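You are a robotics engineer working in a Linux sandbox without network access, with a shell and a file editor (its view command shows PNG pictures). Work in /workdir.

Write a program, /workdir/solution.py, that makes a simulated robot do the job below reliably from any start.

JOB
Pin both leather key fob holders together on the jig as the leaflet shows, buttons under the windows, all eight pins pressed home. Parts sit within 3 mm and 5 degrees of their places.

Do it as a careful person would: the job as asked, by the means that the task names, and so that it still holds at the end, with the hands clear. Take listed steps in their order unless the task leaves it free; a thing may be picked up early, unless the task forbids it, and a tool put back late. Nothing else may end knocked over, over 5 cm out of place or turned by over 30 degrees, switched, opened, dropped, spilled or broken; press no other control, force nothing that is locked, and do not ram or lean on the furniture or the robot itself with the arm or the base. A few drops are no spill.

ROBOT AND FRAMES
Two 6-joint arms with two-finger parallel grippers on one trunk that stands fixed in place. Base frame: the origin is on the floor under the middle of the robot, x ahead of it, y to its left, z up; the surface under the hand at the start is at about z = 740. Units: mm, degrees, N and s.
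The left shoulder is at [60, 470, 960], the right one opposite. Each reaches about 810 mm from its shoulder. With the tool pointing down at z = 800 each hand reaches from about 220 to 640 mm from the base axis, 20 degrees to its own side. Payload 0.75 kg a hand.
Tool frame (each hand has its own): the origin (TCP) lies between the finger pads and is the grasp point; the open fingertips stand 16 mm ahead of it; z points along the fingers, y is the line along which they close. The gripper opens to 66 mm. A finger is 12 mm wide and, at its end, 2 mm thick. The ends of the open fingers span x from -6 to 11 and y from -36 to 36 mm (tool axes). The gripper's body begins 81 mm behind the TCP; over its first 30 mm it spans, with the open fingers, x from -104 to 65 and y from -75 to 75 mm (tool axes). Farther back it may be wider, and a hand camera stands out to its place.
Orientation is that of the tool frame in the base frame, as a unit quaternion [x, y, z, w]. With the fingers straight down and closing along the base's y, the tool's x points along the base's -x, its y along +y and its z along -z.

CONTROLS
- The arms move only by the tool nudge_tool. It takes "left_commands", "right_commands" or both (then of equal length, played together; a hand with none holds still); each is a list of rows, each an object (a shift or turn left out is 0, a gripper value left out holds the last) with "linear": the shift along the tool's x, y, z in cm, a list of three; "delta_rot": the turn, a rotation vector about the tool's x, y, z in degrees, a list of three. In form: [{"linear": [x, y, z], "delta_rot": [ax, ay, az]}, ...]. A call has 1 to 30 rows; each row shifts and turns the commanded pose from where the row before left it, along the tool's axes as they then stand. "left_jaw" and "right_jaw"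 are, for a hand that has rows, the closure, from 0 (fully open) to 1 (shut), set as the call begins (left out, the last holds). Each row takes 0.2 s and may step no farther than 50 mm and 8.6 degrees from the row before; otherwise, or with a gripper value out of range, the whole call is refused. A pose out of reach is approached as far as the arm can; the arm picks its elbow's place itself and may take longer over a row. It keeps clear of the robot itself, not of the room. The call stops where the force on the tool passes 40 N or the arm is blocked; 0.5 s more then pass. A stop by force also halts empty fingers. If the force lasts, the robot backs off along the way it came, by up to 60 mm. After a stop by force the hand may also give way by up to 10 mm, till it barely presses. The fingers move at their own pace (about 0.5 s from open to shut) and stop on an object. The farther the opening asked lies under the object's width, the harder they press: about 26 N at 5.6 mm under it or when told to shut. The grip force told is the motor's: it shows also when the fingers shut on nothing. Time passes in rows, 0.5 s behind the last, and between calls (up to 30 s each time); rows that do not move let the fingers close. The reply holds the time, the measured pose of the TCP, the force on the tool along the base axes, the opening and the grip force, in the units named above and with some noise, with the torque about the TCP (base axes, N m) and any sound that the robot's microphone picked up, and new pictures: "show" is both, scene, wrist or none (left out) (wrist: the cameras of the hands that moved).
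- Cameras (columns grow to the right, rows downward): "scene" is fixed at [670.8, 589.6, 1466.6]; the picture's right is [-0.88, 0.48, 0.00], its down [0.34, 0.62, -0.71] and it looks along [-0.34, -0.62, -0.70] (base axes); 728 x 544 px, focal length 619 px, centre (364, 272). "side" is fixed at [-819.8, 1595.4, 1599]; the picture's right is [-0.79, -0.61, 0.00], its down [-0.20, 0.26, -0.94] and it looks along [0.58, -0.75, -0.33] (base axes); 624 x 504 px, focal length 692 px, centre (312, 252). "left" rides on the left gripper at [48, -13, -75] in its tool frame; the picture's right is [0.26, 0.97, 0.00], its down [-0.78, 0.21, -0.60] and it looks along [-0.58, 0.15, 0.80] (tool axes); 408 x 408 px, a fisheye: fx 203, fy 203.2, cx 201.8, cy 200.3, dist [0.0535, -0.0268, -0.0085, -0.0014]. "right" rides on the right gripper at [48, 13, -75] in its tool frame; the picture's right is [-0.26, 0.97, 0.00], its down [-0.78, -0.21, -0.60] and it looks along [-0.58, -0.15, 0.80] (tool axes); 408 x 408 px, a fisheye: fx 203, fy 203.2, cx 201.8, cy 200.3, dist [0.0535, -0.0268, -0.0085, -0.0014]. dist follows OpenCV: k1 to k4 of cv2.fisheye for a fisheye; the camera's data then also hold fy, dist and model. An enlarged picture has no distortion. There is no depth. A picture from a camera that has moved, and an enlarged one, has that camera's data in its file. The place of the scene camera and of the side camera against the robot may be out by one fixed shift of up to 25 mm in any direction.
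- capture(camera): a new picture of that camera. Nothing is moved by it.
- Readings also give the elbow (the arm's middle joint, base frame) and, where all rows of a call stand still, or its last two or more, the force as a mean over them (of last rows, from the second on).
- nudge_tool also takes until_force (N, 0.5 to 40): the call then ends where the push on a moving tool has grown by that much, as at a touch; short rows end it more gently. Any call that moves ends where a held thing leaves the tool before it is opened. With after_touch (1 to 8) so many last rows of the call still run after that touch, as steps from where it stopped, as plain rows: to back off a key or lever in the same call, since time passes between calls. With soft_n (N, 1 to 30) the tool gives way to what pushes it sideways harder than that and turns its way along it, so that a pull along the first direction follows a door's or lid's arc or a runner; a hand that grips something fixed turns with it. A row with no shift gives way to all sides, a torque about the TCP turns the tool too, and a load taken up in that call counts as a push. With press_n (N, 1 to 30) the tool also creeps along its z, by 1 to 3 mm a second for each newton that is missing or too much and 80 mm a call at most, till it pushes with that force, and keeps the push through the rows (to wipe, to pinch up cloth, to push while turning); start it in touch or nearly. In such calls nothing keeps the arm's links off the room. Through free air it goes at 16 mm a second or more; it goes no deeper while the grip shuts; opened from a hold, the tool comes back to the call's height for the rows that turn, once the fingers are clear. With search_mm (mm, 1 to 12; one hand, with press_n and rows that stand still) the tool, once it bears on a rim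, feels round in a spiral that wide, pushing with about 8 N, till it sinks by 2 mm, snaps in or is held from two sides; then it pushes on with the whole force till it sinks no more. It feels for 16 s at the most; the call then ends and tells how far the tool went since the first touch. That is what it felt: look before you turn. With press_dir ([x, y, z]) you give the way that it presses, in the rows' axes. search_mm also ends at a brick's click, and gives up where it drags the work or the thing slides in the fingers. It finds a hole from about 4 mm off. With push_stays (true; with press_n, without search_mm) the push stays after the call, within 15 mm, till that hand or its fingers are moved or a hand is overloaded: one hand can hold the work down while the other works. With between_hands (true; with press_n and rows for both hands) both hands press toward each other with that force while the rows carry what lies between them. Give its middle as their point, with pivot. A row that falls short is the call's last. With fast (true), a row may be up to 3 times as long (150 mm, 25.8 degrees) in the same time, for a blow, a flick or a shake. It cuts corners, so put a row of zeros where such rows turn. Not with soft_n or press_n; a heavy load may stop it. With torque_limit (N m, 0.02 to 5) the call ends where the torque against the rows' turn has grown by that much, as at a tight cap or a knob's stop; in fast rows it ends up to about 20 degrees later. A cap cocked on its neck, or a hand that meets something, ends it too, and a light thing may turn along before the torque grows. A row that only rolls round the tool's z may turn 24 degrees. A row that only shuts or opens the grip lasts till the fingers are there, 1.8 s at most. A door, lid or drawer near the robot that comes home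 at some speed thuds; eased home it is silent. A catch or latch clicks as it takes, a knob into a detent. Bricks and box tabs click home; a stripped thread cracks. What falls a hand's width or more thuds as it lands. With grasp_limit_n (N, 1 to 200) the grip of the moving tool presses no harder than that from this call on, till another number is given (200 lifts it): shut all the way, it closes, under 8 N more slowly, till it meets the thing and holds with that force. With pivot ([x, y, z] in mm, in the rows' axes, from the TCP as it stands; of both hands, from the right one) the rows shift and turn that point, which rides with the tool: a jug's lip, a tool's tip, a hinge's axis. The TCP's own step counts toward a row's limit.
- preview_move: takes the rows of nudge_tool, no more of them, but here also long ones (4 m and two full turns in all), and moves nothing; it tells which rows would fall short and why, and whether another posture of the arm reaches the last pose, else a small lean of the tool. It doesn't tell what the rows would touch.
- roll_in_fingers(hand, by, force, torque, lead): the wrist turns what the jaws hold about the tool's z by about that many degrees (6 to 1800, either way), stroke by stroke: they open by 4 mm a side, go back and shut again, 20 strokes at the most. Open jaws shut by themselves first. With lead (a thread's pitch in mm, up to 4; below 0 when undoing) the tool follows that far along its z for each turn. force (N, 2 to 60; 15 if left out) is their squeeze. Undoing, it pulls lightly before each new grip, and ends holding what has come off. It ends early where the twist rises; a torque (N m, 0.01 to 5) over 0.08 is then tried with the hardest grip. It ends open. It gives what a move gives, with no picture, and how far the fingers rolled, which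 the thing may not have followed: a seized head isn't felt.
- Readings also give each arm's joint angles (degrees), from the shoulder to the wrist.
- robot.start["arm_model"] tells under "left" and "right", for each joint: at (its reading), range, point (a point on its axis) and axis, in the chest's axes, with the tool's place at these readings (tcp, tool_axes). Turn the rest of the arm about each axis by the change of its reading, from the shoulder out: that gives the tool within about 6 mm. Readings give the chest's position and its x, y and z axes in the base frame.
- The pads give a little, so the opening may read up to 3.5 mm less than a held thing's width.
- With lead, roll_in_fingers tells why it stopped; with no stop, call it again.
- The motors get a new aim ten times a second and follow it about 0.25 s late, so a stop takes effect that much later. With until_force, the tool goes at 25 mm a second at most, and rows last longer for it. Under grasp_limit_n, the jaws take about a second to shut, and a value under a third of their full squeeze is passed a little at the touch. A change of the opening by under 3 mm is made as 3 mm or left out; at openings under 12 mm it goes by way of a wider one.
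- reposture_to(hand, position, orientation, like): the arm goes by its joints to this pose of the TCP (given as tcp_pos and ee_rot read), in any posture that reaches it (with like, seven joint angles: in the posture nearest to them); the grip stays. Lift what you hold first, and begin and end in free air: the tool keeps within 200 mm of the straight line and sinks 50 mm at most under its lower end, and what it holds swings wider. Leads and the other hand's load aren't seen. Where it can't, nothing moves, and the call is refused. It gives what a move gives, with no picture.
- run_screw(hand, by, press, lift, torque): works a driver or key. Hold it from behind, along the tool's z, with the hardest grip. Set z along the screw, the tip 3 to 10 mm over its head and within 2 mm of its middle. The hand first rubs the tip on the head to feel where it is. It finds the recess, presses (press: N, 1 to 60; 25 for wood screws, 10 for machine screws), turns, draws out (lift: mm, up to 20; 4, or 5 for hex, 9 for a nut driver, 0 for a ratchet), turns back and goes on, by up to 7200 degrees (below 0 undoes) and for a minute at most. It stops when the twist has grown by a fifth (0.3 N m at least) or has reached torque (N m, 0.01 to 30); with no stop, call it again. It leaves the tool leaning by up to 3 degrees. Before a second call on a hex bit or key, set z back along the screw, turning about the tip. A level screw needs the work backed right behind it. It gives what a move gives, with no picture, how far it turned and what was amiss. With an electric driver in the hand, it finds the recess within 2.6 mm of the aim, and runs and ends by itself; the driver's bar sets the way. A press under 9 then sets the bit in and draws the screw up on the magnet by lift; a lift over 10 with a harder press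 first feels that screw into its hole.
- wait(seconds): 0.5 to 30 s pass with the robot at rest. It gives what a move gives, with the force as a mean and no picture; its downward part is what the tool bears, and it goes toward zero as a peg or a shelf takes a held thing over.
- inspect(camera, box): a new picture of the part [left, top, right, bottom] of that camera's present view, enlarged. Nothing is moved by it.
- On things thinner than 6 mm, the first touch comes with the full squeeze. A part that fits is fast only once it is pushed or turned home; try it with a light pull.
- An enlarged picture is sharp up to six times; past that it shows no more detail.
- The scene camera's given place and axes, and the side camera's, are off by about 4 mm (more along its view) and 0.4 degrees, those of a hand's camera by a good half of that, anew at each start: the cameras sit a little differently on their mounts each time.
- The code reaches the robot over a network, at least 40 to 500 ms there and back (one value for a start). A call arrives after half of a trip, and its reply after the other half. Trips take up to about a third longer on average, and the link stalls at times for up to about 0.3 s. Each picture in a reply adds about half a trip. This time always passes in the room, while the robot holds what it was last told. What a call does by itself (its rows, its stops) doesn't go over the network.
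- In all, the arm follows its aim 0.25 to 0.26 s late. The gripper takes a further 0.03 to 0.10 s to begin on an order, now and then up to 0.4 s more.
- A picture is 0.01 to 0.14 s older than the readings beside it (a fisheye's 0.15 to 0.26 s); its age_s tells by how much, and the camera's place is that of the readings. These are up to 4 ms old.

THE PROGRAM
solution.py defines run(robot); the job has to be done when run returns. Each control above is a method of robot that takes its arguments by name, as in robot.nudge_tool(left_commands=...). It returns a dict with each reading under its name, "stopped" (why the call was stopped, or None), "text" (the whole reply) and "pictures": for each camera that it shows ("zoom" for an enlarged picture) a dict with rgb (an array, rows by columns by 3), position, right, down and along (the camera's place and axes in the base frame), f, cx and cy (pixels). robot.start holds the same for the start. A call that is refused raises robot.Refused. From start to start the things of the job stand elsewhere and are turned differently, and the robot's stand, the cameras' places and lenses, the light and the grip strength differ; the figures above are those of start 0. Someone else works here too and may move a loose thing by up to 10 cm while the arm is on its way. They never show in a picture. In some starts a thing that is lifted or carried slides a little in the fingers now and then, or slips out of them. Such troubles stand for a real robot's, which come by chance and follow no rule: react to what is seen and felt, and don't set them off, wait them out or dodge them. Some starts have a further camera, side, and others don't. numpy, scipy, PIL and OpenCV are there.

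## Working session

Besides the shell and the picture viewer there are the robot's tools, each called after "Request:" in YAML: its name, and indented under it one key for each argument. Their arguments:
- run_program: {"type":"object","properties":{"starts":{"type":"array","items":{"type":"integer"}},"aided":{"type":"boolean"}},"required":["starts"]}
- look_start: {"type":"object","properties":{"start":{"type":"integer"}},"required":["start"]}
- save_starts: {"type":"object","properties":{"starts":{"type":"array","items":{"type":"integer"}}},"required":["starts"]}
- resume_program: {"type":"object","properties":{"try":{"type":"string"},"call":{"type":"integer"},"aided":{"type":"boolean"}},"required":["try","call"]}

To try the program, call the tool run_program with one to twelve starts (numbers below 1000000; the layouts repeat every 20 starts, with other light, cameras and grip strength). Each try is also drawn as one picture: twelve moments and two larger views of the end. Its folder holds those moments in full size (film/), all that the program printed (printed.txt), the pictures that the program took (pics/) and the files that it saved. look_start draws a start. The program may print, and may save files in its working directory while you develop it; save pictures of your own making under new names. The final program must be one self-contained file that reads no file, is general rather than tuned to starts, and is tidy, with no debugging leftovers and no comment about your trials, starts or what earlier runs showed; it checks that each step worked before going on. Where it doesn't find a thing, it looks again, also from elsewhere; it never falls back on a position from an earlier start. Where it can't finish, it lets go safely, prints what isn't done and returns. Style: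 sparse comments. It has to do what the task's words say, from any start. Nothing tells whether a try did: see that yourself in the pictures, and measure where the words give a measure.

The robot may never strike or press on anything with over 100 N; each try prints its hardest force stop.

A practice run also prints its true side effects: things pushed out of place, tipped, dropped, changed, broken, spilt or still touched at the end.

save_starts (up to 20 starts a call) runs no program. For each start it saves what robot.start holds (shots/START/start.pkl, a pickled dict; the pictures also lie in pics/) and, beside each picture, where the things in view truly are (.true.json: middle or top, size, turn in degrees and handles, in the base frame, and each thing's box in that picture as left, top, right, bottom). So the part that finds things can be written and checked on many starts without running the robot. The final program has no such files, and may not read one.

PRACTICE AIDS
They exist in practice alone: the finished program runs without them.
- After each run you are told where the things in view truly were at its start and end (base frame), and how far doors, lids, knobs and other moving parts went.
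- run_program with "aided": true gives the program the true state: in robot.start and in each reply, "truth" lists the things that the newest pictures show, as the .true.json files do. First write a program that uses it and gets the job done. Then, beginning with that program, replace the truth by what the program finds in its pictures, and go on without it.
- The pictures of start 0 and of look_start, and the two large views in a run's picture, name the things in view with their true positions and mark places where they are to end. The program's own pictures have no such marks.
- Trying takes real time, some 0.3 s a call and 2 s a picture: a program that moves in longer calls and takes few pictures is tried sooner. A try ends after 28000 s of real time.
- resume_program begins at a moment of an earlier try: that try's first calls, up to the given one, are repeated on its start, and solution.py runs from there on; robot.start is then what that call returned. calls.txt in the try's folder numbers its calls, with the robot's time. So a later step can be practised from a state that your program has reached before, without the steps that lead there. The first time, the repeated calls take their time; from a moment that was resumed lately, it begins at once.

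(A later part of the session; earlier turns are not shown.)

```bash
cd /workdir && cat src/c_vision.py src/e_bench.py
```

```text
# ---------------------------------------------------------------- fitting the model to pictures

class View:
    """A picture with its lens, and the camera's pose as read and as it is now believed to be."""

    def __init__(self, picture):
        self.rgb = np.asarray(picture["rgb"]).astype(np.float32)
        self.size = np.array(self.rgb.shape[1::-1])
        self.focal = np.array([picture["f"], picture.get("fy", picture["f"])], float)
        self.centre = np.array([picture["cx"], picture["cy"]], float)
        self.dist = picture["dist"] if picture.get("model") == "fisheye" else None
        u, _, vt = np.linalg.svd(np.column_stack([picture["right"], picture["down"], picture["along"]]))
        self.read = pose(picture["position"], u @ vt)
        self.pose = self.read.copy()

    def bend(self, angle):
        k, a2 = self.dist, angle * angle
        return angle * (1 + a2 * (k[0] + a2 * (k[1] + a2 * (k[2] + a2 * k[3]))))

    def project(self, X):
        """Pixels of points in the base frame, and whether each is in the picture."""
        X = (np.asarray(X, float) - self.pose[:3, 3]) @ self.pose[:3, :3]
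        side = np.hypot(X[..., 0], X[..., 1]) + 1e-9
        angle = np.arctan2(side, X[..., 2])
        capped = np.minimum(angle, 1.3)
        radius = np.tan(capped) if self.dist is None else self.bend(capped)
        uv = X[..., :2] * (radius / side)[..., None] * self.focal + self.centre
        return uv, (angle < 1.08) & np.all((uv > 3) & (uv < self.size - 3), axis=-1)

    def rays(self, uv):
        """Unit rays through pixels, in the base frame."""
        xy = (np.asarray(uv, float) - self.centre) / self.focal
        radius = np.linalg.norm(xy, axis=-1) + 1e-9
        if self.dist is None:
            angle = np.arctan(radius)
        else:
            table = np.linspace(0, 1.3, 400)
            angle = np.interp(radius, self.bend(table), table)
        d = np.concatenate([xy * (np.sin(angle) / radius)[..., None], np.cos(angle)[..., None]], axis=-1)
        return d @ self.pose[:3, :3].T

    def on_plane(self, uv, z):
        d = self.rays(uv)
        return self.pose[:3, 3] + d * ((z - self.pose[2, 3]) / np.minimum(d[..., 2], -1e-3))[..., None]

    def sample(self, uv):
        uv = (uv - 0.5).astype(np.float32)
        return cv2.remap(self.rgb, uv[..., 0], uv[..., 1], cv2.INTER_LINEAR, borderMode=cv2.BORDER_REPLICATE)


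def cast(bodies, origin, rays):
    """What each ray meets first: distance, number of the body, expected log colour."""
    depth, owner, colour = np.full(len(rays), np.inf), np.full(len(rays), -1), np.zeros((len(rays), 3))
    for k, body in enumerate(bodies):
        R = body.pose[:3, :3]
        o, d = (origin - body.at) @ R, rays @ R
        for solid in body.shape.solids:
            to = solid.centre - o
            i = np.flatnonzero(to @ to - np.maximum(d @ to, 0) ** 2 < solid.radius ** 2)
            if len(i):
                t, normal = solid.hit(o, d[i])
                first = t < depth[i]
                i = i[first]
                depth[i], owner[i] = t[first], k
                shade = 0.0 if solid.smooth else 0.4 * (np.clip(normal[first] @ R[2], 0, 1)[:, None] - 1)
                colour[i] = LOG_COLOUR[solid.colour] + shade
    return depth, owner, colour


def silhouette(solid, eye):
    local = (solid.points - eye) @ frame_along(solid.centre - eye)
    flat = (1000 * local[:, :2] / np.maximum(local[:, 2:], 1)).astype(np.float32)
    return along_loop(solid.points[cv2.convexHull(flat, returnPoints=False)[:, 0]], 0.6)


TONE = np.array([[1 / 3, 1 / 3, 1 / 3], [1, -1, 0], [0, 1, -1]]) / np.array([[0.25], [0.1], [0.1]])


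class Edges:
    """Visible edge points of some bodies in a view, each with a search line across it."""

    def __init__(self, view, bodies, scene, reach, spacing=5.0):
        self.view, eye = view, view.pose[:3, 3]
        X, D, ink, size, who, line = [], [], [], [], [], []
        for body in bodies:
            lines = body.shape.lines + [silhouette(s, apply(inv(body.pose), eye)) + (None, 99)
                                        for s in body.shape.solids if s.smooth]
            for n, (points, directions, mark, extent) in enumerate(lines):
                X.append(apply(body.pose, points))
                D.append(directions @ body.pose[:3, :3].T)
                ink.append(np.broadcast_to(np.nan if mark is None else mark, (len(points), 3)))
                size.append(np.full(len(points), extent))
                who.append(np.full(len(points), scene.index(body)))
                line.append(np.full(len(points), n))
        X, D, ink, size, who, line = (np.concatenate(a) for a in (X, D, ink, size, who, line))
        uv, seen = view.project(X)
        marked = ~np.isnan(ink[:, 0])
        distance = np.linalg.norm(X - eye, axis=1)
        seen &= size * view.focal[0] / distance > 7
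        run = np.cumsum(np.minimum(np.linalg.norm(np.diff(uv, axis=0, prepend=uv[:1]), axis=1)
                                   * np.where(marked, 2, 1), spacing) / spacing).astype(int)
        i = np.flatnonzero(seen & (np.diff(run, prepend=-1) > 0))
        X, D, ink, who, line, uv, marked, distance = (a[i] for a in (X, D, ink, who, line, uv, marked, distance))
        tangent = unit(view.project(X + 0.05 * D)[0] - uv)
        across = np.column_stack([tangent[:, 1], -tangent[:, 0]])
        inward = view.project(X + 0.05 * np.cross(UP, D))[0] - uv
        across[marked & (np.sum(inward * across, 1) < 0)] *= -1
        n = len(X)
        depth, owner, colour = cast(scene, eye, view.rays(np.vstack([uv + 1.5 * across, uv - 1.5 * across])))
        depth, owner = depth.reshape(2, n), owner.reshape(2, n)
        step = np.where(marked[:, None], ink, colour[:n]) - colour[n:]
        slack = 1.5 + 6 * distance / view.focal[0]
        mine = (owner == who) & (np.abs(depth - distance) < np.where(marked, slack, slack + 5))
        keep = mine.any(0) & (depth.min(0) > distance - slack - np.where(marked, 0, 5)) & (owner.min(0) >= 0)
        keep &= np.linalg.norm(step @ TONE.T, axis=1) > 0.5
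        self.X, self.uv, self.across, self.tangent = X[keep], uv[keep], across[keep], tangent[keep]
        self.who, self.line, self.marked = who[keep], line[keep], marked[keep]
        self.offsets = np.arange(-reach, reach + 1.0)
        if keep.any():
            self.measure(step[keep] @ TONE.T)

    def __len__(self):
        return len(self.X)

    def measure(self, expected):
        """How well each place on each search line matches the expected change of colour."""
        t = np.arange(self.offsets[0] - 2, self.offsets[-1] + 3)
        line = self.uv[:, None] + t[None, :, None] * self.across[:, None]
        side = np.where(self.marked, 0.4, 1.2)[:, None, None] * self.tangent[:, None]
        rgb = sum(self.view.sample(line + k * side) for k in (-1, 0, 1)) / 3
        tone = np.log(rgb + 6) @ TONE.T
        change = tone[:, 4:] - tone[:, :-4]
        strength = np.linalg.norm(expected, axis=1)[:, None]
        agree = np.einsum("ntc,nc->nt", change, expected) / strength
        cosine = agree / (np.linalg.norm(change, axis=2) + 1e-6)
        self.score = np.clip(agree / np.maximum(0.6 * strength, 0.8), 0, 1) * np.clip(cosine, 0, 1) ** 2
        slope = np.linalg.norm(rgb[:, 2:] - rgb[:, :-2], axis=2)
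        before, middle, after = slope[:, :-2], slope[:, 1:-1], slope[:, 2:]
        peak = (middle >= before) & (middle > after)
        self.places = self.offsets + np.where(peak, 0.5 * (before - after) / np.minimum(before - 2 * middle + after, -1e-6), 0)
        self.peaks = np.where(peak, self.score, 0)

    def jacobian(self, centre):
        """Pixels across the edge for each mm and degree that the points move about centre."""
        g = np.column_stack([np.sum((self.view.project(self.X + 0.05 * e)[0] - self.uv) * self.across, 1) / 0.05
                             for e in np.eye(3)])
        return np.hstack([g, np.radians(np.cross(self.X - centre, g))])


def search(edges, J, spread, rng):
    """The motion, within the prior's spread, that lays most edge points on matching edges."""
    score, reach = np.vstack([e.score for e in edges]), int(edges[0].offsets[-1])
    pick = rng.permutation(len(J))[:450]
    score, A = score[pick].astype(np.float32), (J[pick] @ spread).astype(np.float32)
    rows = np.arange(len(A))[None]
    mean, root = np.zeros(spread.shape[1]), np.eye(spread.shape[1])
    for _ in range(9):
        width = float(np.clip(0.3 * np.sqrt(np.median(np.sum((A @ root) ** 2, 1))), 0.7, 6))
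        field = cv2.GaussianBlur(cv2.dilate(score, np.ones((1, 2 * int(width) + 1))), (0, 1), width)
        field[:, [0, -1]] = field.mean(1, keepdims=True)
        z = mean + rng.standard_normal((700, len(mean))) @ root.T
        index = np.clip(np.rint(z.astype(np.float32) @ A.T), -reach, reach).astype(int) + reach
        merit = field[rows, index].mean(1) - 0.003 * np.sum(z * z, 1)
        best = z[np.argsort(-merit)[:35]]
        mean, root = best.mean(0), np.linalg.cholesky(1.3 * np.cov(best.T) + 1e-6 * np.eye(len(mean)))
    return mean


class Fit:
    """Outcome of a fit: share of edge points matched, their number, and the pose's information."""

    def __init__(self, share=0.0, count=0, information=None, centre=None):
        self.share, self.count, self.centre = share, count, centre
        self.information = np.zeros((6, 6)) if information is None else information


def fit(views, bodies, scene, centre, spread, move, rounds=3):
    """Finds the motion of the bodies against the views; move(M) carries out each step of it.

    The columns of spread are one standard deviation of the motion (shift, turn about centre).
    """
    rng = np.random.default_rng(0)
    total, result = np.zeros(spread.shape[1]), Fit()
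    for k in range(rounds):
        reach = 5
        if k < rounds - 1:
            probe = [Edges(v, bodies, scene, 1, 15) for v in views]
            wander = [np.linalg.norm(e.jacobian(centre) @ spread, axis=1) for e in probe if len(e)]
            if not wander:
                return Fit()
            reach = int(np.clip(2.5 * np.percentile(np.concatenate(wander), 80) / 4 ** k, 5, 90))
        edges = [e for e in (Edges(v, bodies, scene, reach) for v in views) if len(e)]
        if sum(map(len, edges)) < 8:
            return Fit()
        J = np.vstack([e.jacobian(centre) for e in edges])
        places, peaks = np.vstack([e.places for e in edges]), np.vstack([e.peaks for e in edges])
        A, rows = J @ spread, np.arange(len(J))
        z = search(edges, J, spread / 4 ** k, rng) / 4 ** k if reach > 6 else np.zeros(len(total))
        for width in (3, 2.5, 2, 1.5, 1.2, 1, 1):
            miss = places - (A @ z)[:, None]
            liking = peaks / (1 + (miss / width) ** 2) ** 2
            j = liking.argmax(1)
            w = 0.3 * liking[rows, j]
            z = np.linalg.solve((A.T * w) @ A + np.eye(len(z)), (A.T * w) @ places[rows, j] - total)
        total += z
        move(twist(spread @ z, centre))
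        matched = (np.abs(miss[rows, j]) < 1.5) & (peaks[rows, j] > 0.25)
        result = Fit(matched.mean(), int(matched.sum()), (J.T * w) @ J, centre)
    return result


def spread_of(shift, angle):
    return np.diag(np.r_[np.broadcast_to(shift, 3), np.broadcast_to(angle, 3)].astype(float))


def fit_camera(views, bodies, scene, centre, spread, rounds=3, riders=()):
    """Moves the views, and the bodies that ride with them, until they see the bodies where they are."""
    def move(M):
        for thing in (*views, *riders):
            thing.pose = inv(M) @ thing.pose
    return fit(views, bodies, scene, centre, spread, move, rounds)


def fit_body(views, body, scene, spread, rounds=3, centre=None):
    def move(M):
        body.pose = M @ body.pose
    others = [b for b in scene if b is not body]
    return fit(views, [body], others + [body], body.at.copy() if centre is None else centre, spread, move, rounds)


def board_colour(view, scene):
    """The log colour of the board in this picture, which everything else is judged against."""
    uv = (np.mgrid[0:1:40j, 0:1:40j].reshape(2, -1).T * 0.9 + 0.05) * view.size
    colour = cast(scene, view.pose[:3, 3], view.rays(uv))[2]
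    seen = np.log(view.sample(uv[None])[0] + 6) - colour
    on_board = np.all(np.abs(colour) < 0.01, axis=1) & view.project(view.pose[:3, 3] + view.rays(uv))[1]
    return np.median(seen[on_board] if on_board.sum() > 20 else seen, axis=0)


def spot(view, body, scene, low, high):
    """Poses between two corners on the bench where the picture has the body's colour in the body's form."""
    cell, solid = 1.5, body.shape.solids[0]
    level = body.at[2] + solid.centre[2] * body.pose[2, 2]
    x, y = np.meshgrid(np.arange(low[0], high[0], cell), np.arange(low[1], high[1], cell), indexing="ij")
    uv, seen = view.project(np.stack([x, y, np.full(x.shape, level)], -1))
    off = np.log(view.sample(uv) + 6) - board_colour(view, scene) - LOG_COLOUR[solid.colour]
    yellower = off[..., 1] - off[..., 2]
    if solid.colour == "brass":
        yellower = np.minimum(yellower - 0.1, 0)
    unlike = (off.mean(-1) / 0.6) ** 2 + ((off[..., 0] - off[..., 1]) / 0.2) ** 2 + (yellower / 0.25) ** 2
    likeness = (np.exp(-unlike / 2) * seen).astype(np.float32)
    for known in scene:
        if known.kind == "pin" or known.kind in LAYERS:
            cover = np.zeros(x.shape, np.uint8)
            for part in known.shape.solids:
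                rays = apply(known.pose, part.points) - view.pose[:3, 3]
                on_level = view.pose[:2, 3] + rays[:, :2] * (level - view.pose[2, 3]) / np.minimum(rays[:, 2:], -1)
                cv2.fillConvexPoly(cover, cv2.convexHull(((on_level - low)[:, ::-1] / cell).astype(np.int32)), 1)
            likeness[cv2.dilate(cover, np.ones((5, 5))) > 0] *= 0 if known.kind == body.kind else 0.6

    n = int(np.linalg.norm(solid.points, axis=1).max() / cell) + 12
    grid = np.mgrid[-n:n + 1, -n:n + 1, 0:1].reshape(3, -1).T * cell
    scores, yaws = [], np.arange(0, 360, 15)
    for yaw in yaws:
        turned = Body(body.kind, body.shape, pose(R=rot_z(yaw) @ body.pose[:3, :3]))
        _, owner, colour = cast([turned], 1000 * UP, unit(grid - 1000 * UP))
        hue = colour - LOG_COLOUR[solid.colour]
        inside = ((owner == 0) & (np.ptp(hue, axis=1) < 0.01)).reshape(2 * n + 1, -1).astype(np.float32)
        around = cv2.dilate(inside, np.ones((9, 9))) - cv2.dilate(inside, np.ones((3, 3)))
        scores.append(cv2.filter2D(likeness, -1, inside / inside.sum() - around / around.sum()))
    best = np.max(scores, axis=0)
    if solid.colour == "brass":
        too_wide = cv2.blur(likeness, (25, 25)) > 0.3
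        best[cv2.dilate(too_wide.astype(np.uint8), np.ones((31, 31))) > 0] *= 0.3
    while best.max() > 0.18:
        i, j = np.unravel_index(best.argmax(), best.shape)
        yaw = yaws[np.argmax([s[i, j] for s in scores])]
        yield pose([x[i, j], y[i, j], body.at[2]], rot_z(yaw) @ body.pose[:3, :3])
        best[np.hypot(x - x[i, j], y - y[i, j]) < 0.6 * solid.radius + 5] = 0


# ---------------------------------------------------------------- what is where

LYING = rot_y(-90)


def sure(result, share=0.5, count=30):
    return result.share >= share and result.count >= count


class Bench:
    """The model of the bench, kept in step with what the cameras see."""

    def __init__(self, robot):
        self.robot = robot
        self.arms = [Arm(robot, "left"), Arm(robot, "right")]
        self.board = Body("board", board_shape(), pose())
        self.jig = Body("jig", jig_shape(), pose([-9, 0, NEST_Z]))
        self.fixed = [self.board, self.jig] + [Body("rack", rack_shape(), pose([-120, 279 * k, BOARD_Z])) for k in (1, -1)]
        self.fixed.append(Body("rests", rests_shape(), pose()))
        self.leaflet = Body("leaflet", leaflet_shape(), pose([190, -70, TABLE_Z + 2]))
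        self.platform = Body("platform", platform_shape(), pose())
        self.parts = {}
        for k, colour in LEATHER.items():
            for kind, shape, y, z in (("plain shell", plain_shape(colour), 155, 765), ("welt", welt_shape(), 243, 759),
                                      ("window shell", window_shape(colour), 331, 759)):
                self.parts[kind, k] = Body(kind, shape, pose([35, k * y, z]), k)
        self.loose = list(self.parts.values())
        for k, colour in REMOTE.items():
            self.parts["remote", k] = Body("remote", remote_shape(colour), pose([0, 0, BOARD_Z + 8.9]), k)
        self.pin_shape = pin_shape()

    @property
    def pins(self):
        return [body for body in self.loose if body.kind == "pin"]

    def bodies(self, arm=None):
        resting = [b for b in self.loose if all(b is not a.held for a in self.arms)]
        return self.fixed + [self.leaflet, self.platform] + resting + (arm.riders() if arm else [])

    def place_of(self, kind, side):
        return self.jig.pose @ pose([0, side * NEST_Y, LAYERS[kind]])

    def terrain(self, without=None):
        return Terrain([b for b in self.bodies() if b is not without])

    # ---- pictures

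    def picture(self, arm, around=None):
        """A new picture from the hand: the whole of it, or enlarged around some points."""
        if around is None:
            view = View(self.robot.capture(camera=arm.side)["pictures"][arm.side])
        else:
            arm.lens.pose = arm.pose @ arm.camera
            uv = arm.lens.project(around)[0]
            half = np.clip(np.ptp(uv, axis=0).max() / 2, 34, 150)
            middle = np.clip((uv.min(0) + uv.max(0)) / 2, half, arm.lens.size - half)
            box = [int(v) for v in (*(middle - half), *(middle + half))]
            view = View(self.robot.inspect(camera=arm.side, box=box)["pictures"]["zoom"])
        view.pose = arm.pose @ arm.camera
        return view

    def look(self, arm, around=None, skip=None):
        """Takes a wide picture, and a close one if asked, and learns from them where the hand is."""
        marks = [b for b in self.bodies() if b in self.fixed or (b.kind in LAYERS and b is not skip)]
        arm.note(self.robot.wait(seconds=0.5))
        views = [self.picture(arm)]
        self.register(arm, views, marks)
        if around is not None:
            views.append(self.picture(arm, around() if callable(around) else around))
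        return views

    def sharpen(self, arm, views, marks):
        """Learns from a close picture just where the hand is against these marks."""
        calibration, scene, T = arm.calibration, self.bodies(arm), arm.pose
        calibration.doubt(0.3)
        result = fit_camera(views[1:], marks, scene, T[:3, 3], calibration.spread(arm.q), 3, arm.riders())
        if sure(result, 0.45, 30):
            calibration.learn(arm.q, views[1].pose @ inv(arm.camera), result.information)
        for view in views:
            view.pose = arm.pose @ arm.camera

    def register(self, arm, views, marks):
        calibration = arm.calibration
        for doubt in (0.7, 4, 10):
            calibration.doubt(doubt)
            scene, T = self.bodies(arm), arm.pose
            for view in views:
                view.pose = T @ arm.camera
            result = fit_camera(views, marks, scene, T[:3, 3], calibration.spread(arm.q), 4, arm.riders())
            if sure(result, 0.45, 60) or sure(result, 0.8, 30):
                calibration.learn(arm.q, views[0].pose @ inv(arm.camera), result.information)
                return
        raise Trouble(f"the {arm.side} camera can't make out the bench")

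    def measure_fingers(self, arm):
        """Finds how the camera sits against the fingertips."""
        tips = apply(arm.pose, box((-8, 14), (-40, 40), (2, 18)))
        view = self.picture(arm, tips)
        scene, T = self.bodies(arm), arm.pose
        result = fit_camera([view], arm.fingers, scene, view.pose[:3, 3].copy(), spread_of(2.5, 0.25), 4)
        if not sure(result, 0.5, 80):
            raise Trouble(f"the {arm.side} camera can't make out its fingers")
        arm.camera = inv(T) @ view.pose

    def measure_hold(self, arm, views):
        """Finds how the held thing sits in the fingers. Returns how far it has moved in them."""
        body, before = arm.held, arm.hold
        for shift, angle in ((1.5, 3), (5, 12)):
            arm.hold = before
            scene, T = self.bodies(arm), arm.pose
            spread = np.kron(np.eye(2), T[:3, :3]) @ spread_of([shift, 0.5, shift], [0.5 * angle, angle, 0.5 * angle])
            if sure(fit_body(views, body, scene, spread, 4, apply(T, PAD)), 0.55, 25):
                arm.hold = inv(T) @ body.pose
                return
        raise Trouble(f"the {body} can't be made out in the fingers")

    # ---- finding things

    def find_kit(self, view):
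        """Finds the board with its kit in a picture, wherever it lies in front of the robot."""
        kit, best = self.fixed + self.loose, (Fit(), view.read)
        starts = [(x, y, 0) for x in range(380, 661, 40) for y in range(-160, 161, 40)]
        for start in sorted(starts, key=lambda p: math.dist(p, (500, -40, 0))):
            view.pose = shifted(view.read, -np.array(start))
            result = fit_camera([view], kit, kit, self.jig.at, spread_of([20, 20, 12], [0.5, 0.5, 3]), 4)
            if result.count > best[0].count:
                best = result, view.pose
            if sure(result, 0.6, 200):
                break
        if not sure(best[0], 0.4, 150):
            return False
        M = view.read @ inv(best[1])
        M = pose([*apply(M, BOARD_Z * UP)[:2], 0], rot_z(yaw_of(M)))
        for body in kit + [self.leaflet]:
            body.pose = M @ body.pose
        view.pose = M @ best[1]
        return True

    def find_leaflet(self, views):
        tries = []
        for x in (160, 195, 230):
            for y in range(-200, 121, 64):
                self.leaflet.pose = self.board.pose @ pose([x, y, TABLE_Z + 2])
                spread = spread_of([18, 30, 0.1], [0.01, 0.01, 5])
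                tries.append((fit_body(views, self.leaflet, self.bodies(), spread).count, self.leaflet.pose))
        self.leaflet.pose = max(tries, key=lambda t: t[0])[1]

    def refit(self, arm, views, body, shift, angle, rounds=3):
        """Fits a thing that lies about, within the freedom that its lying leaves it."""
        level = abs(lean_of(body.pose) - 90 * (body.kind == "pin")) < 2
        tilt = (1 if body.kind == "pin" else 0.3 + 0.1 * angle) if level else 0.7 * angle
        spread = spread_of([shift, shift, 0.3 + (0.05 if level else 0.4) * shift], [tilt, tilt, angle])
        return fit_body(views, body, self.bodies(arm), spread, rounds)

    def guesses(self, body, place, view):
        """The ways in which a thing spotted at this place may be lying."""
        terrain, eye, rind = self.terrain(body), view.pose[:3, 3], rind_of(body.shape)
        ray, turns = unit(place[:3, 3] - eye), [place[:3, :3], rot_z(180) @ place[:3, :3]]
        near = apply(place, np.vstack([rind, rind * [-1, -1, -1]]) * 1.2)
        floor = terrain.under(near)
        if np.ptp(floor) > 3:
            uphill = np.r_[(floor - floor.mean()) @ near[:, :2], 0]
            for R, angle in [(R, angle) for R in turns for angle in (14, 30)]:
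                turns.append(turn(angle * unit(np.cross(-R[:, 2] if body.kind == "pin" else uphill, UP))) @ R)
        poses = []
        for R in turns + [rot_y(180)] * (body.kind == "pin"):
            for dx, dy in ((0, 0), (-6, -6), (-6, 6), (6, -6), (6, 6)):
                at = place[:3, 3]
                for _ in range(2):
                    z = terrain.lowered(body.shape, pose(at + [dx, dy, 0], R))[2, 3]
                    at = eye + ray * (z - eye[2]) / ray[2]
                if all(M[1] is not R or abs(M[0][2] - z) > 4 for M in poses):
                    poses.append((at, R))
        return [pose(at, R) for at, R in poses]

    def confirm(self, arm, body, place, wide):
        """Looks closely at a place where a thing was spotted, and puts it in the model if it is there."""
        before, body.pose = body.pose, place
        radius = np.linalg.norm(corners_of(body) - body.at, axis=1).max()
        view = self.picture(arm, body.at + radius * np.vstack([np.eye(3), -np.eye(3)]))
        tries = []
        for body.pose in self.guesses(body, place, wide):
            result = self.refit(arm, [view], body, 3, 9, 4)
            tries.append((result.count * result.share, result, body.pose))
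        _, result, body.pose = max(tries, key=lambda t: t[0])
        twin = any(b is not body and b.kind == body.kind and math.dist(b.at, body.at) < 9 for b in self.loose)
        if twin or not sure(result, 0.5, 25):
            body.pose = before
            return False
        if body not in self.loose:
            self.loose.append(body)
        return True

    def seek(self, arm, view, body, most=1):
        """Looks in a wide picture for a thing that is not in the model, or for more pins."""
        rest = {"pin": 752, "remote": BOARD_Z + 8.9, "plain shell": 760}.get(body.kind, 755)
        probe = Body(body.kind, body.shape, pose([0, 0, rest], LYING if body.kind == "pin" else np.eye(3)))
        scene, eye, misses = self.bodies(arm), view.pose[:3, 3], 0
        for place in spot(view, probe, scene, *(self.board.at[:2] + [[-260, -520], [260, 520]])):
            ray = unit(place[:3, 3] - eye)
            first = scene[cast(scene, eye, ray[None])[1][0]]
            if first.kind in ("finger", "palm", "platform", "leaflet") or ray[2] > -0.55:
                continue
            if any(np.linalg.norm(np.cross(b.at - eye, ray)) < 8 for b in self.loose if b.kind == body.kind):
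                continue
            if self.confirm(arm, body, place, view):
                body, most = Body("pin", self.pin_shape, pose()), most - 1
            else:
                misses += 1
            if most == 0 or misses == (5 if probe.kind == "pin" else 2):
                return

    @property
    def missing(self):
        return [body for body in self.parts.values() if body not in self.loose]

    def seek_missing(self, arm, view):
        for body in self.missing:
            self.seek(arm, view, body)
        if len(self.pins) < 8:
            self.seek(arm, view, Body("pin", self.pin_shape, pose()), 8 - len(self.pins))
```

```bash
cd /workdir && cat src/f_plan.py src/g_job.py dev/hooks.py dev/e_flat.py dev/e_pin.py dev/e_pin2.py dev/mk.sh dev/res.sh dev/x.sh
```

```text
# ---------------------------------------------------------------- choosing grasps

# For each way to pinch a part: the fingers' turn on it, the width, the height of their lowest corner, a cost.
PINCHES = {"plain shell": [(0, 58, -0.7, 0)], "welt": [(0, 58, 0.6, 0)], "window shell": [(0, 41.5, 3.7, 0)],
           "remote": [(0, 35, -1.5, 0), (90, 58, -1.5, 3)]}
HOVER = 14


def grid(*ranges):
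    return [a.ravel().astype(float) for a in np.meshgrid(*ranges, indexing="ij")]


class Grasps:
    """Poses of the tool in a thing's own axes, each with the width pinched, the opening and a cost."""

    def __init__(self, tools, width, opening, cost):
        self.tools = tools
        self.width, self.opening, self.cost = (a + np.zeros(len(tools)) for a in (width, opening, cost))

    def __len__(self):
        return len(self.tools)

    def __getitem__(self, i):
        return Grasps(self.tools[i], self.width[i], self.opening[i], self.cost[i])


def part_grasps(kind):
    reach = {"remote": 6, "window shell": 12}.get(kind, 24)
    way, tilt, roll, along, sway, wide = grid(range(len(PINCHES[kind])), range(-55, 56, 5), (0, 180), (-1, -0.5, 0, 0.5, 1),
                                              (-30, -15, 0, 15, 30) if kind == "remote" else [0], (1, 0))
    yaw, width, low, cost = np.array(PINCHES[kind])[way.astype(int)].T
    across = hinge(2, yaw) @ hinge(0, sway)
    R = across @ hinge(1, 180 - tilt) @ hinge(2, roll)
    a = np.radians(tilt)
    tip = np.column_stack([along * reach - 4 * (kind == "welt") + 2 * np.sin(a), 0 * a, low + 5 * np.abs(np.sin(a))])
    view = np.abs(tilt + np.where(roll > 0, -25, 25))
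    cost = cost + view / 25 + np.abs(along) * 1.5 + np.abs(sway) / 4 + 2 * (1 - wide)
    return Grasps(pose(np.einsum("nij,nj->ni", across, tip) - R @ PAD, R), width,
                  np.minimum(width + np.where(wide, 14, 5), 66), cost)


def pin_grasps(spins):
    """The fingers point along the needle, or off it by bend, from all round."""
    spin, bend, roll, skew, place, wide = grid(spins, (35, 45, 52, 60, 68, 76, 90, 105, 120, 135, 180), (0, 180),
                                               (-30, -15, 0, 15, 30), range(3), (1, 0))
    z, width, depth, cost = np.array([(0, 12.2, 3.2, 0), (-11, 6, 2.2, 9), (-22, 2.2, 1.5, 12)])[place.astype(int)].T
    R = hinge(2, spin) @ hinge(1, 180 - bend) @ hinge(0, skew) @ hinge(2, roll)
    centre = PAD - np.outer(depth, UP)
    cost = cost + np.abs(bend - 58) / 15 + np.abs(skew) / 3 + 2 * (1 - wide)
    return Grasps(pose(np.outer(z, UP) - np.einsum("nij,nj->ni", R, centre), R), width, width + np.where(wide, 11, 4), cost)


def strain(arm, T):
    """A cost for tool poses that rises near the arm's limits; also the hover above must be in reach."""
    room = np.minimum(*(arm.chain.room(arm.calibration.joints_for(shifted(T, h * UP))) for h in (0, 40)))
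    return np.where(room > 5, (np.maximum(24 - room, 0) / 8) ** 2, np.inf)


def crowding(terrain, arm, T, opening):
    clear = terrain.clearance(arm, T, opening)
    return np.where(clear > -0.2, 1.0 * (terrain.clearance(arm, T, opening, 2) < clear - 2), np.inf)


def rate(arm, terrain, places, grasps, extra=0.0, most=1):
    """The cheapest ways to have the hand at one of these places with one of these grasps.

    Returns their costs, and the numbers of their places and grasps.
    """
    T = (places[:, None] @ grasps.tools).reshape(-1, 4, 4)
    cost = (grasps.cost + np.zeros((len(places), 1)) + extra).ravel()
    cost[T[:, 2, 2] > -0.15] = np.inf
    order = np.argsort(cost)[:np.isfinite(cost).sum()]
    done = np.zeros(0, int)
    for k in range(0, len(order), 400):
        i = order[k:k + 400]
        if len(done) >= most and cost[i[0]] > cost[done[most - 1]]:
            break
        cost[i] += strain(arm, T[i])
        i = i[np.isfinite(cost[i])]
        cost[i] += crowding(terrain, arm, T[i], grasps.opening[i % len(grasps)])
        done = np.r_[done, i[np.isfinite(cost[i])]]
        done = done[np.argsort(cost[done])]
    return (cost[done[:most]], *np.divmod(done[:most], len(grasps)))


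def travel(bench, arm, q, **options):
    """Goes to these joint angles, lifting the arm at its shoulder wherever the way is not clear."""
    load = apply(inv(arm.pose) @ arm.riders()[-1].pose, rind_of(arm.held.shape)) if arm.held else ()
    steps = np.array([arm.q] + arm.line(arm.q, q, 20))
    ends = arm.calibration.true_pose(steps)
    reach = np.linalg.norm(ends[:, :2, 3] - arm.chain.shoulder[:2], axis=1)
    clear = bench.terrain().clearance(arm, ends, 66 if not arm.held else arm.gap, 3, load)
    lift = np.degrees(np.maximum(20 - clear, 0) / reach)
    lift = np.maximum.reduce([lift, np.r_[lift[1:], 0], np.r_[0, lift[:-1]]])
    steps[:, 1] -= lift
    path = list(steps[int(lift[0] == 0):]) + [q] * bool(lift[-1])
    if arm.follow(path, **options):
        raise Trouble(f"the {arm.side} arm was stopped on its way")


# ---------------------------------------------------------------- the job

def spun_like(place, other):
    """A pin's pose, spun about its own axis to be as near as can be to another."""
    x = place[:3, :3].T @ other[:3, 0]
    return place @ pose(R=rot_z(math.degrees(math.atan2(x[1], x[0]))))


class Job:
    def __init__(self, robot):
        self.robot, self.bench = robot, Bench(robot)
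        self.active = None

    def park(self, arm):
        q = arm.chain.inverse(pose([340, arm.sign * 470, 1010], tool_axes(0, 10, -90 * arm.sign)))
        travel(self.bench, arm, q)

    def use(self, arm):
        """One arm works at a time; the other waits at its side."""
        if self.active not in (None, arm):
            self.park(self.active)
        self.active = arm

    def hover(self, arm, x, y, height=1000):
        """Puts the camera over a place on the board, looking down, as nearly as the arm reaches."""
        self.use(arm)
        eye = apply(self.bench.board.pose, [x, y, height])
        out = eye[:2] - arm.chain.shoulder[:2]
        for short in range(0, 400, 20):
            R = tool_axes(math.degrees(math.atan2(out[1], out[0])) + 35 * arm.sign, 35, 180)
            q = arm.calibration.joints_for(pose(eye - np.r_[short * unit(out), 0] - R @ arm.camera[:3, 3], R))
            if arm.chain.room(q) > 8:
                break
        travel(self.bench, arm, q, opening=66)

    def survey(self):
        bench = self.bench
        for arm in bench.arms:
            q = arm.chain.inverse(pose([340, arm.sign * 470, 1040], tool_axes(0, 10, -90 * arm.sign)))
            arm.follow([q], opening=66)
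        scene = View(self.robot.capture(camera="scene")["pictures"]["scene"])
        if not bench.find_kit(scene):
            raise Trouble("the kit was not found")
        bench.find_leaflet([scene])
        for arm in bench.arms:
            for n, (x, y) in enumerate(((0, 290), (0, 80), (-170, 80), (-170, 290))):
                self.hover(arm, x, arm.sign * y)
                view = bench.look(arm)[0]
                if n == 0:
                    bench.measure_fingers(arm)
                    view = bench.look(arm)[0]
                bench.seek_missing(arm, view)
        bench.platform.pose = pose(np.mean([arm.calibration.x[18:21] for arm in bench.arms], axis=0))
        for arm in bench.arms[::-1]:
            for x, y in ((-100, 190), (-100, 0), (110, 0), (110, 190), (110, 360), (-100, 380)):
                if bench.missing or len(bench.pins) < 8:
                    self.hover(arm, x, arm.sign * y, 960)
                    bench.seek_missing(arm, bench.look(arm)[0])

    # ---- picking up and putting down

    def steer(self, arm, see, point, gate, tolerance, angle):
        """Brings the hand to gate mm over the pose that see() finds for it in new pictures."""
        for n in range(7):
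            T = see()
            goal = apply(T, point)
            for _ in range(3):
                if np.linalg.norm(gap_between(arm.pose, T)[3:] * [0.4, 0.4, 1]) < angle * (1 + 0.1 * n):
                    break
                if arm.move(shifted(T, (gate + 10) * UP), still=1):
                    raise Trouble(f"the {arm.side} hand met something")
            miss = apply(arm.pose, point) - goal
            if n and math.hypot(*miss[:2]) < 1 + tolerance and miss[2] < gate + 3:
                return goal
            arm.home_in(point, goal + gate * UP, max(tolerance, 0.7))
        raise Trouble(f"the {arm.side} hand could not be lined up")

    def sink(self, arm, point, goal):
        """Straight down to the height of goal; returns how far above it the hand stays."""
        for _ in range(2):
            left = (apply(arm.pose, point) - goal)[2]
            if left < 0.4 or arm.slide(-left * UP, 3):
                break
        return (apply(arm.pose, point) - goal)[2]

    def rise(self, arm, height=25, **options):
        start = arm.pose
        arm.follow([arm.calibration.joints_for(shifted(start, h * UP)) for h in np.linspace(0, height, 4)[1:]],
                   free=False, **options)

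    def pick(self, arm, body, grasp):
        bench, tool, opening = self.bench, grasp.tools[0], grasp.opening[0]
        self.use(arm)
        gate = np.clip(1 - bench.terrain().clearance(arm, (body.pose @ tool)[None], opening, 4)[0], 5, 22)
        travel(bench, arm, arm.calibration.joints_for(shifted(body.pose @ tool, (gate + HOVER) * UP)), opening=opening)

        def see():
            views, before = bench.look(arm, lambda: corners_of(body, 4), body), body.pose
            if not sure(bench.refit(arm, views, body, 3, 4, 4), 0.5, 30):
                bench.loose.remove(body)
                raise Trouble(f"the {body} is no longer where it was")
            if body.kind == "pin":
                body.pose = spun_like(body.pose, before)
            return body.pose @ tool

        goal = self.steer(arm, see, PAD, gate, min(0.3 * (opening - grasp.width[0]), 1.2), 1.5)
        arm.home_in(PAD, goal, min(0.3 * (opening - grasp.width[0]), 1.2), 0.6)
        arm.set_jaws(0)
        if abs(arm.gap + 1.5 - grasp.width[0]) > 3:
            arm.set_jaws(opening)
            raise Trouble(f"the fingers missed the {body}")
        arm.held, arm.hold = body, inv(arm.pose) @ body.pose
        arm.hold[1, 3] = (inv(tool))[1, 3]
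        self.rise(arm)

    def put(self, arm, place, gate, drop, opening, tolerance=0.5):
        bench, body = self.bench, arm.held
        travel(bench, arm, arm.calibration.joints_for(shifted(place @ inv(arm.hold), (gate + HOVER) * UP)))

        def see():
            views = bench.look(arm, lambda: np.vstack([corners_of(arm.riders()[-1], 4), corners_of(body, 4) - body.at + place[:3, 3]]))
            bench.measure_hold(arm, views)
            bench.sharpen(arm, views, [b for b in bench.bodies() if b.kind != "pin"])
            bench.measure_hold(arm, views)
            return place @ inv(arm.hold)

        point = arm.hold[:3, 3]
        goal = self.steer(arm, see, point, gate + 1, tolerance, 0.5)
        for _ in range(3):
            arm.home_in(point, goal + gate * UP, 0.3, 0.8)
            if arm.home_in(point, goal + drop * UP, 1.2, 0.8, False, 5):
                break
        arm.set_jaws(opening)
        arm.held, body.pose = None, place
        self.rise(arm)
        views = bench.look(arm, corners_of(body, 6), body)
        bench.sharpen(arm, views, self.bench.fixed)
        return fit_body(views, body, bench.bodies(arm), spread_of(1.5, 2), 4)


# ==== dev hooks
import pickle, time, traceback, functools
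np.set_printoptions(precision=2,suppress=True,linewidth=220)
_out=open('dbg.txt','w'); _n=[0]; JOB=[None]; _calls=[0]; _t=[0]
def P(*a): print('[%d %.0f]'%(_calls[0],_t[0]),*[round(float(x),2) if isinstance(x,(float,np.floating)) else x for x in a],file=_out,flush=True)
def overlay(v,bodies,scene,spacing=3):
    e=Edges(v,bodies,scene,3,spacing); im=v.rgb.astype(np.uint8).copy()
    if len(e):
        ok=((e.peaks>0.25)&(np.abs(e.places)<1.5)).any(1)
        for p,o in zip(e.uv,ok): cv2.circle(im,(int(round((p[0]-.5)*16)),int(round((p[1]-.5)*16))),11,(0,255,255) if o else (255,0,0),-1,cv2.LINE_AA,4)
    return im
def save(tag,v,bodies,scene):
    _n[0]+=1; f='o%03d_%s.jpg'%(_n[0],tag); cv2.imwrite(f,overlay(v,bodies,scene)[...,::-1]); return f
def rel(b):
    M=inv(JOB[0].bench.board.pose)@b.pose
    if b.kind=='pin': return '%s at %s head %.0f pitch %.1f'%(b,M[:3,3],np.degrees(np.arctan2(-M[1,2],-M[0,2])),np.degrees(np.arcsin(-M[2,2])))
    return '%s at %s rot %s'%(b,M[:3,3],turn_of(M[:3,:3]))
def hook(cls,name):
    def deco(f):
        old=getattr(cls,name); setattr(cls,name,lambda *a,**k:f(old,*a,**k)); return f
    return deco
@hook(Bench,'register')
def _(old,self,arm,views,marks):
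    T=arm.pose
    try: old(self,arm,views,marks)
    except Trouble: P('REGISTER FAILED',save('regfail',views[0],marks,self.bodies(arm))); raise
    P('  reg',arm.side,gap_between(T,arm.pose),'%.2f/%d'%(_last[0].share,_last[0].count),save('reg',views[0],marks,self.bodies(arm)))
_last=[None]; _fit=fit
def fit(*a,**k):
    _last[0]=_fit(*a,**k); return _last[0]
@hook(Bench,'picture')
def _(old,self,arm,around=None):
    _pic[0]=old(self,arm,around); return _pic[0]
_pic=[None]
@hook(Bench,'measure_fingers')
def _(old,self,arm):
    c=arm.camera
    try: old(self,arm)
    finally: P('fingers',gap_between(c,arm.camera),'%.2f/%d'%(_last[0].share,_last[0].count),save('fing',_pic[0],arm.fingers,self.bodies(arm)))
@hook(Bench,'confirm')
def _(old,self,arm,body,place,wide):
    ok=old(self,arm,body,place,wide); sc=self.bodies(arm)
    r=fit_body([_pic[0]],body,sc,spread_of(.001,.001),1) if ok else Fit()
    P(' confirm',ok,rel(body) if ok else '%s %s'%(body,place[:3,3]-self.board.at),'%.2f/%d'%(r.share,r.count),save('conf',_pic[0],[body] if ok else [self.board],sc)); return ok
class Spy:
    def __init__(s,r): s.r=r; s.start=r.start; s.Refused=r.Refused; s.truth=r.start.get('truth')
    def __getattr__(s,n):
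        def f(**k):
            r=getattr(s.r,n)(**k); _calls[0]+=1; _t[0]=r.get('t',_t[0])
            if r.get('truth'): s.truth=r['truth']
            extra=[l for l in r['text'].split('\n') if not l.startswith(('left','right','chest','t:','stops so far')) and n=='nudge_tool']
            if extra or r.get('stopped'): P('  !!',r.get('stopped'),extra)
            return r
        return f

@hook(Bench,'measure_hold')
def _(old,self,arm,views):
    h=arm.hold
    try: old(self,arm,views)
    finally: P('  hold moved',gap_between(h,arm.hold),'%.2f/%d'%(_last[0].share,_last[0].count),'gap',arm.gap,save('hold',views[-1],[arm.held]+self.fixed,self.bodies(arm)))
@hook(Bench,'sharpen')
def _(old,self,arm,views,marks):
    T=arm.pose; old(self,arm,views,marks); P('  sharp',gap_between(T,arm.pose),'%.2f/%d'%(_last[0].share,_last[0].count))
@hook(Bench,'refit')
def _(old,self,arm,views,body,*a):
    M=body.pose; r=old(self,arm,views,body,*a)
    if len(views)>1: P('  refit',gap_between(M,body.pose),'%.2f/%d'%(r.share,r.count),save('refit',views[-1],[body]+arm.fingers,self.bodies(arm)))
    return r
@hook(Arm,'home_in')
def _(old,self,point,goal,*a,**k):
    m=apply(self.pose,point)-goal; n=_calls[0]; f=self.force; r=old(self,point,goal,*a,**k); P('  home_in',a,m,'->',apply(self.pose,point)-goal,_calls[0]-n,'calls',r,'dF',self.force-f); return r
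@hook(Job,'sink')
def _(old,self,arm,point,goal):
    m=apply(arm.pose,point)-goal; f=arm.force; r=old(self,arm,point,goal); P('  sink',m,'->',apply(arm.pose,point)-goal,'dF',arm.force-f); return r
@hook(Arm,'set_jaws')
def _(old,self,o,**k):
    r=old(self,o,**k); P('  jaws',o,self.gap,self.reply[self.side+'_gripper_force']); return r
def describe(T):
    z=T[:3,2]; return 'head %.0f tilt %.0f camz %.1f'%(np.degrees(np.arctan2(z[1],z[0])),np.degrees(np.arccos(-z[2])),T[2,0])
@hook(Job,'pick')
def _(old,self,arm,body,grasp):
    P('PICK',arm.side,rel(body),describe(body.pose@grasp.tools[0]),'width',grasp.width,grasp.opening,'cost',grasp.cost); return old(self,arm,body,grasp)
_jl=open('joints.txt','w')
@hook(Arm,'send')
def _(old,self,way,*a,**k):
    c,q,T=self.command,self.q,self.pose; r=old(self,way,*a,**k)
    print(_calls[0],self.side[0],len(way),'dc',self.command-c,'dq',self.q-q,'lag',self.q-self.command,'q',self.q.round(),'sag',self.friction.sag,'play',self.friction.play,'p',self.pose[:3,3]-T[:3,3],file=_jl,flush=True); return r

@hook(Bench,'look')
def _(old,self,arm,*a):
    q=arm.q; r=old(self,arm,*a); print('creep',arm.q-q,file=_jl); return r

_views=[]
def snapshot(job):
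    b=job.bench
    st=dict(call=_calls[0],fixed=[x.pose for x in b.fixed],leaflet=b.leaflet.pose,platform=b.platform.pose,
      loose=[(x.kind,x.side,x.pose) for x in b.loose],active=b.arms.index(job.active) if job.active else None,
      arms=[dict(x=a.calibration.x,P=a.calibration.P,camera=a.camera,friction=dict(a.friction.__dict__),command=a.command,chain=dict(a.chain.__dict__),
                 lens={k:v for k,v in a.lens.__dict__.items() if k!='rgb'},held=b.loose.index(a.held) if a.held else None,hold=a.hold) for a in b.arms])
    pickle.dump(st,open('ck%04d.pkl'%_calls[0],'wb')); P('CHECKPOINT')
    pickle.dump(_views,open('views.pkl','wb'))
def restore(robot,st):
    spy=Spy(robot); start=dict(robot.start); _calls[0]=st['call']
    dummy=dict(rgb=np.zeros((408,408,3)),f=200,cx=200,cy=200,right=[1,0,0],down=[0,1,0],along=[0,0,1],position=[0,0,0])
    start['pictures']={'left':dummy,'right':dummy}; spy.start=start
    job=JOB[0]=Job(spy); b=job.bench
    for x,M in zip(b.fixed,st['fixed']): x.pose=M
    b.leaflet.pose,b.platform.pose,b.loose=st['leaflet'],st['platform'],[]
    for k,s,M in st['loose']:
        x=Body('pin',b.pin_shape,M,s) if k=='pin' else b.parts[k,s]; x.pose=M; b.loose.append(x)
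    for a,d in zip(b.arms,st['arms']):
        a.chain.__dict__.update(d['chain']); a.lens.__dict__.update(d['lens']); a.q=None; a.note(start)
        a.calibration.x,a.calibration.P,a.camera,a.command,a.hold=d['x'],d['P'],d['camera'],d['command'],d['hold']; a.friction.__dict__.update(d['friction'])
        a.held=None if d['held'] is None else b.loose[d['held']]
    job.active=None if st['active'] is None else b.arms[st['active']]
    return job
@hook(Bench,'look')
def _(old,self,arm,*a):
    r=old(self,arm,*a)
    _views.append(dict(call=_calls[0],side=arm.side,views=[dict(v.__dict__,rgb=cv2.imencode('.jpg',v.rgb.astype(np.uint8),[1,97])[1]) for v in r] if KEEP[0] else None,
        bodies=[(x.kind,x.side,x.pose.copy()) for x in self.bodies(arm)],gap=arm.gap,T=arm.pose)); return r
KEEP=[False]
_wl=open('wrench.txt','w')
@hook(Arm,'send')
def _(old,self,way,*a,**k):
    r=old(self,way,*a,**k); W=np.r_[self.force,np.array(self.reply[self.side+'_torque'])*1000]
    J=self.chain.jacobian(self.q); tau=(J[:3].T@W[:3]*180/np.pi+J[3:].T@W[3:])/1000
    print(_calls[0],self.sign,*np.r_[self.q,self.command,W,tau].round(3),file=_wl,flush=True); return r
def run(robot):
    job=JOB[0]=Job(Spy(robot)); t=time.process_time(); b=job.bench
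    try:
        job.survey(); snapshot(job)
        for kind in LAYERS:
            G=part_grasps(kind)
            for side in (1,-1):
                body=b.parts[kind,side]
                goal=b.place_of(kind,side); ter=b.terrain(); old=body.pose; body.pose=goal; ter2=b.terrain(); body.pose=old; out=[]
                for arm in b.arms:
                    c,_,g=rate(arm,ter,body.pose[None],G,most=300)
                    if len(c)==0: continue
                    H=G[g]; H.cost=c
                    c2,_,g2=rate(arm,ter2,goal[None],H)
                    if len(c2): out.append((c2[0],arm,H[g2]))
                if not out: P('NO PLAN',body); continue
                _,arm,H=min(out,key=lambda o:o[0])
                job.pick(arm,body,H)
                P('PUT')
                gate,drop={'plain shell':(5.5,1.0),'remote':(7,0.8),'welt':(11,0.8),'window shell':(8,0.8)}[kind]
                r=job.put(arm,goal,gate,drop,H.opening[0])
                P('RESULT',body,gap_between(goal,body.pose),'%.2f/%d'%(r.share,r.count),save('result',_pic[0],[body,b.jig],b.bodies(arm)))
        snapshot(job)
    except Exception: P(traceback.format_exc())
    P('cpu',time.process_time()-t)
def plan_pin(job,pin,holes):
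    b=job.bench
    G=pin_grasps((-20,-10,0,10,20)); bend=np.degrees(np.arccos(-G.tools[:,2,2]))
    H=G[(G.tools[:,2,0]>0)&(bend<63)&(G.width>10)]
    pin.pose=spun_like(pin.pose,pose(R=rot_y(90))); ter=b.terrain(pin); out=[]
    for arm in b.arms:
        c,_,g=rate(arm,ter,pin.pose[None],H,most=10)
        if not len(c): continue
        K=H[g]; K.cost=c; K.opening=K.width+6
        for n,h in enumerate(holes):
            places=h@pose(R=hinge(2,np.arange(0,360,10.)))
            c2,p,g2=rate(arm,ter,places,K)
            if len(c2): out.append((c2[0]+0.3*n,arm,H[g[g2]],places[p[0]],n))
    return min(out,key=lambda o:o[0]) if out else None
TIP=np.array([0,0,PIN_TIP])
def run(robot):
    job=restore(robot,STATE); b=job.bench; KEEP[0]=True
    try:
        holes=[(s,b.parts['window shell',s].pose@pose([hx,hy,FLANGE-PIN_COLLAR])) for hx,hy in HOLES for s in (1,-1)]
        done=0
        for pin in b.pins:
            pl=plan_pin(job,pin,[h for _,h in holes])
            if pl is None: P('no plan',rel(pin)); continue
            c,arm,grasp,home,n=pl; side,_=holes.pop(n); shell=b.parts['window shell',side]
            P('HOLE',side,home[:3,3]-b.jig.at,describe(home@grasp.tools[0]),c)
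            job.pick(arm,pin,grasp)
            depth=PIN_COLLAR-PIN_TIP
            travel(b,arm,arm.calibration.joints_for(shifted(home@inv(arm.hold),(depth+4+HOVER)*UP)))
            def see():
                views=b.look(arm,lambda:np.vstack([corners_of(arm.riders()[-1],3),apply(home,box((-12,12),(-12,12),[PIN_COLLAR]))]))
                b.measure_hold(arm,views); b.sharpen(arm,views,[shell]); b.measure_hold(arm,views)
                return shifted(home,depth*UP)@inv(arm.hold)
            mouth=apply(home,[0,0,PIN_COLLAR])
            job.steer(arm,see,apply(arm.hold,TIP),4,0.5,1.0)
            arm.home_in(apply(arm.hold,TIP),mouth+2*UP,0.3,0.8)
            see(); P('AT GATE',apply(arm.pose@arm.hold,TIP)-mouth,'lean',lean_of(arm.pose@arm.hold))
            snapshot(job)
            arm.home_in(apply(arm.hold,TIP),mouth+2*UP,0.3,0.8)
            f0=arm.force
            for d in (2,5,8,11,14,17,19,21):
                st=arm.trim(apply(arm.hold,TIP),mouth-d*UP,1.2,False)
                P('DOWN',d,apply(arm.pose@arm.hold,TIP)-mouth,'dF',arm.force-f0,st)
                if d in (5,11,21):
                    see(); P('  seen',apply(arm.pose@arm.hold,TIP)-mouth,'lean',lean_of(arm.pose@arm.hold))
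            snapshot(job)
            arm.set_jaws(grasp.width[0]+8); arm.riders(); arm.held=None
            job.rise(arm,20)
            views=b.look(arm,corners_of(pin,6),pin); b.sharpen(arm,views,[shell])
            r=fit_body(views,pin,b.bodies(arm),spread_of([1,1,3],2),4)
            P('RESULT',pin.at-home[:3,3],lean_of(pin.pose),r.share,save('result',views[1],[pin,shell],b.bodies(arm)))
            snapshot(job)
            done+=1
            if done==2: break
    except Exception: P(traceback.format_exc())
TIP=np.array([0,0,PIN_TIP])
def run(robot):
    job=restore(robot,STATE); b=job.bench; KEEP[0]=True
    try:
        arm=job.active; pin=arm.held; arm.riders()
        homes=[(s,b.parts['window shell',s].pose@pose([hx,hy,FLANGE-PIN_COLLAR])) for hx,hy in HOLES for s in (1,-1)]
        side,home=min(homes,key=lambda h:math.dist(h[1][:2,3],pin.at[:2])); shell=b.parts['window shell',side]; mouth=apply(home,[0,0,PIN_COLLAR])
        def see():
            views=b.look(arm,lambda:np.vstack([corners_of(arm.riders()[-1],3),apply(home,box((-12,12),(-12,12),[PIN_COLLAR]))]))
            b.measure_hold(arm,views); b.measure_hold(arm,views)
            P('  seen',apply(arm.pose@arm.hold,TIP)-mouth,'lean',lean_of(arm.pose@arm.hold))
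        see()
        tip=apply(arm.hold,TIP)
        arm.home_in(tip,mouth+1.5*UP,0.4,0.8)
        f0=arm.force; force=0; n=0
        while force<31 and n<30:
            here=apply(arm.pose,tip); n+=1
            arm.trim(tip,np.r_[mouth[:2],here[2]-2.5],1,force)
            new=apply(arm.pose,tip)
            P('DOWN',force,new-mouth,'dF',arm.force-f0)
            force=force+1.5+0.1*force if here[2]-new[2]<1 else force
            if n==10: see(); snapshot(job)
        see()
        arm.trim(tip,apply(arm.pose,tip),1,0); P('relax',apply(arm.pose,tip)-mouth,'dF',arm.force-f0)
        arm.trim(tip,apply(arm.pose,tip),1,0); P('relax',apply(arm.pose,tip)-mouth,'dF',arm.force-f0)
        arm.set_jaws(20); arm.riders(); arm.held=None
        job.rise(arm,20)
        views=b.look(arm,corners_of(pin,6),pin)
        P(save('result',views[1],[pin,shell],b.bodies(arm)))
        snapshot(job)
    except Exception: P(traceback.format_exc())
#!/bin/bash
# build solution.py from the src modules plus an experiment
cd /workdir; cat src/[a-${UPTO:-z}]_*.py "$@" > solution.py; python -c "import ast;ast.parse(open('solution.py').read())"
#!/bin/bash
# dev/res.sh RUNDIR CALL script : build solution.py that resumes from a checkpoint
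cd /workdir; python - "$1" "$2" > /tmp/_state.py <<'X'
import sys,base64,zlib
print("import base64,zlib\nSTATE=pickle.loads(zlib.decompress(base64.b64decode(%r)))"%base64.b64encode(zlib.compress(open('%s/ck%04d.pkl'%(sys.argv[1],int(sys.argv[2])),'rb').read())))
X
shift; shift; dev/mk.sh dev/hooks.py /tmp/_state.py "$@"
#!/bin/bash
# run a dev script on top of the src modules
cd /workdir; f=$(mktemp /tmp/x_XXXX.py); cat src/[a-${UPTO:-z}]_*.py dev/dbg.py dev/scene0.py dev/state.py "$1" > $f; shift; python $f "$@"; rm $f
```

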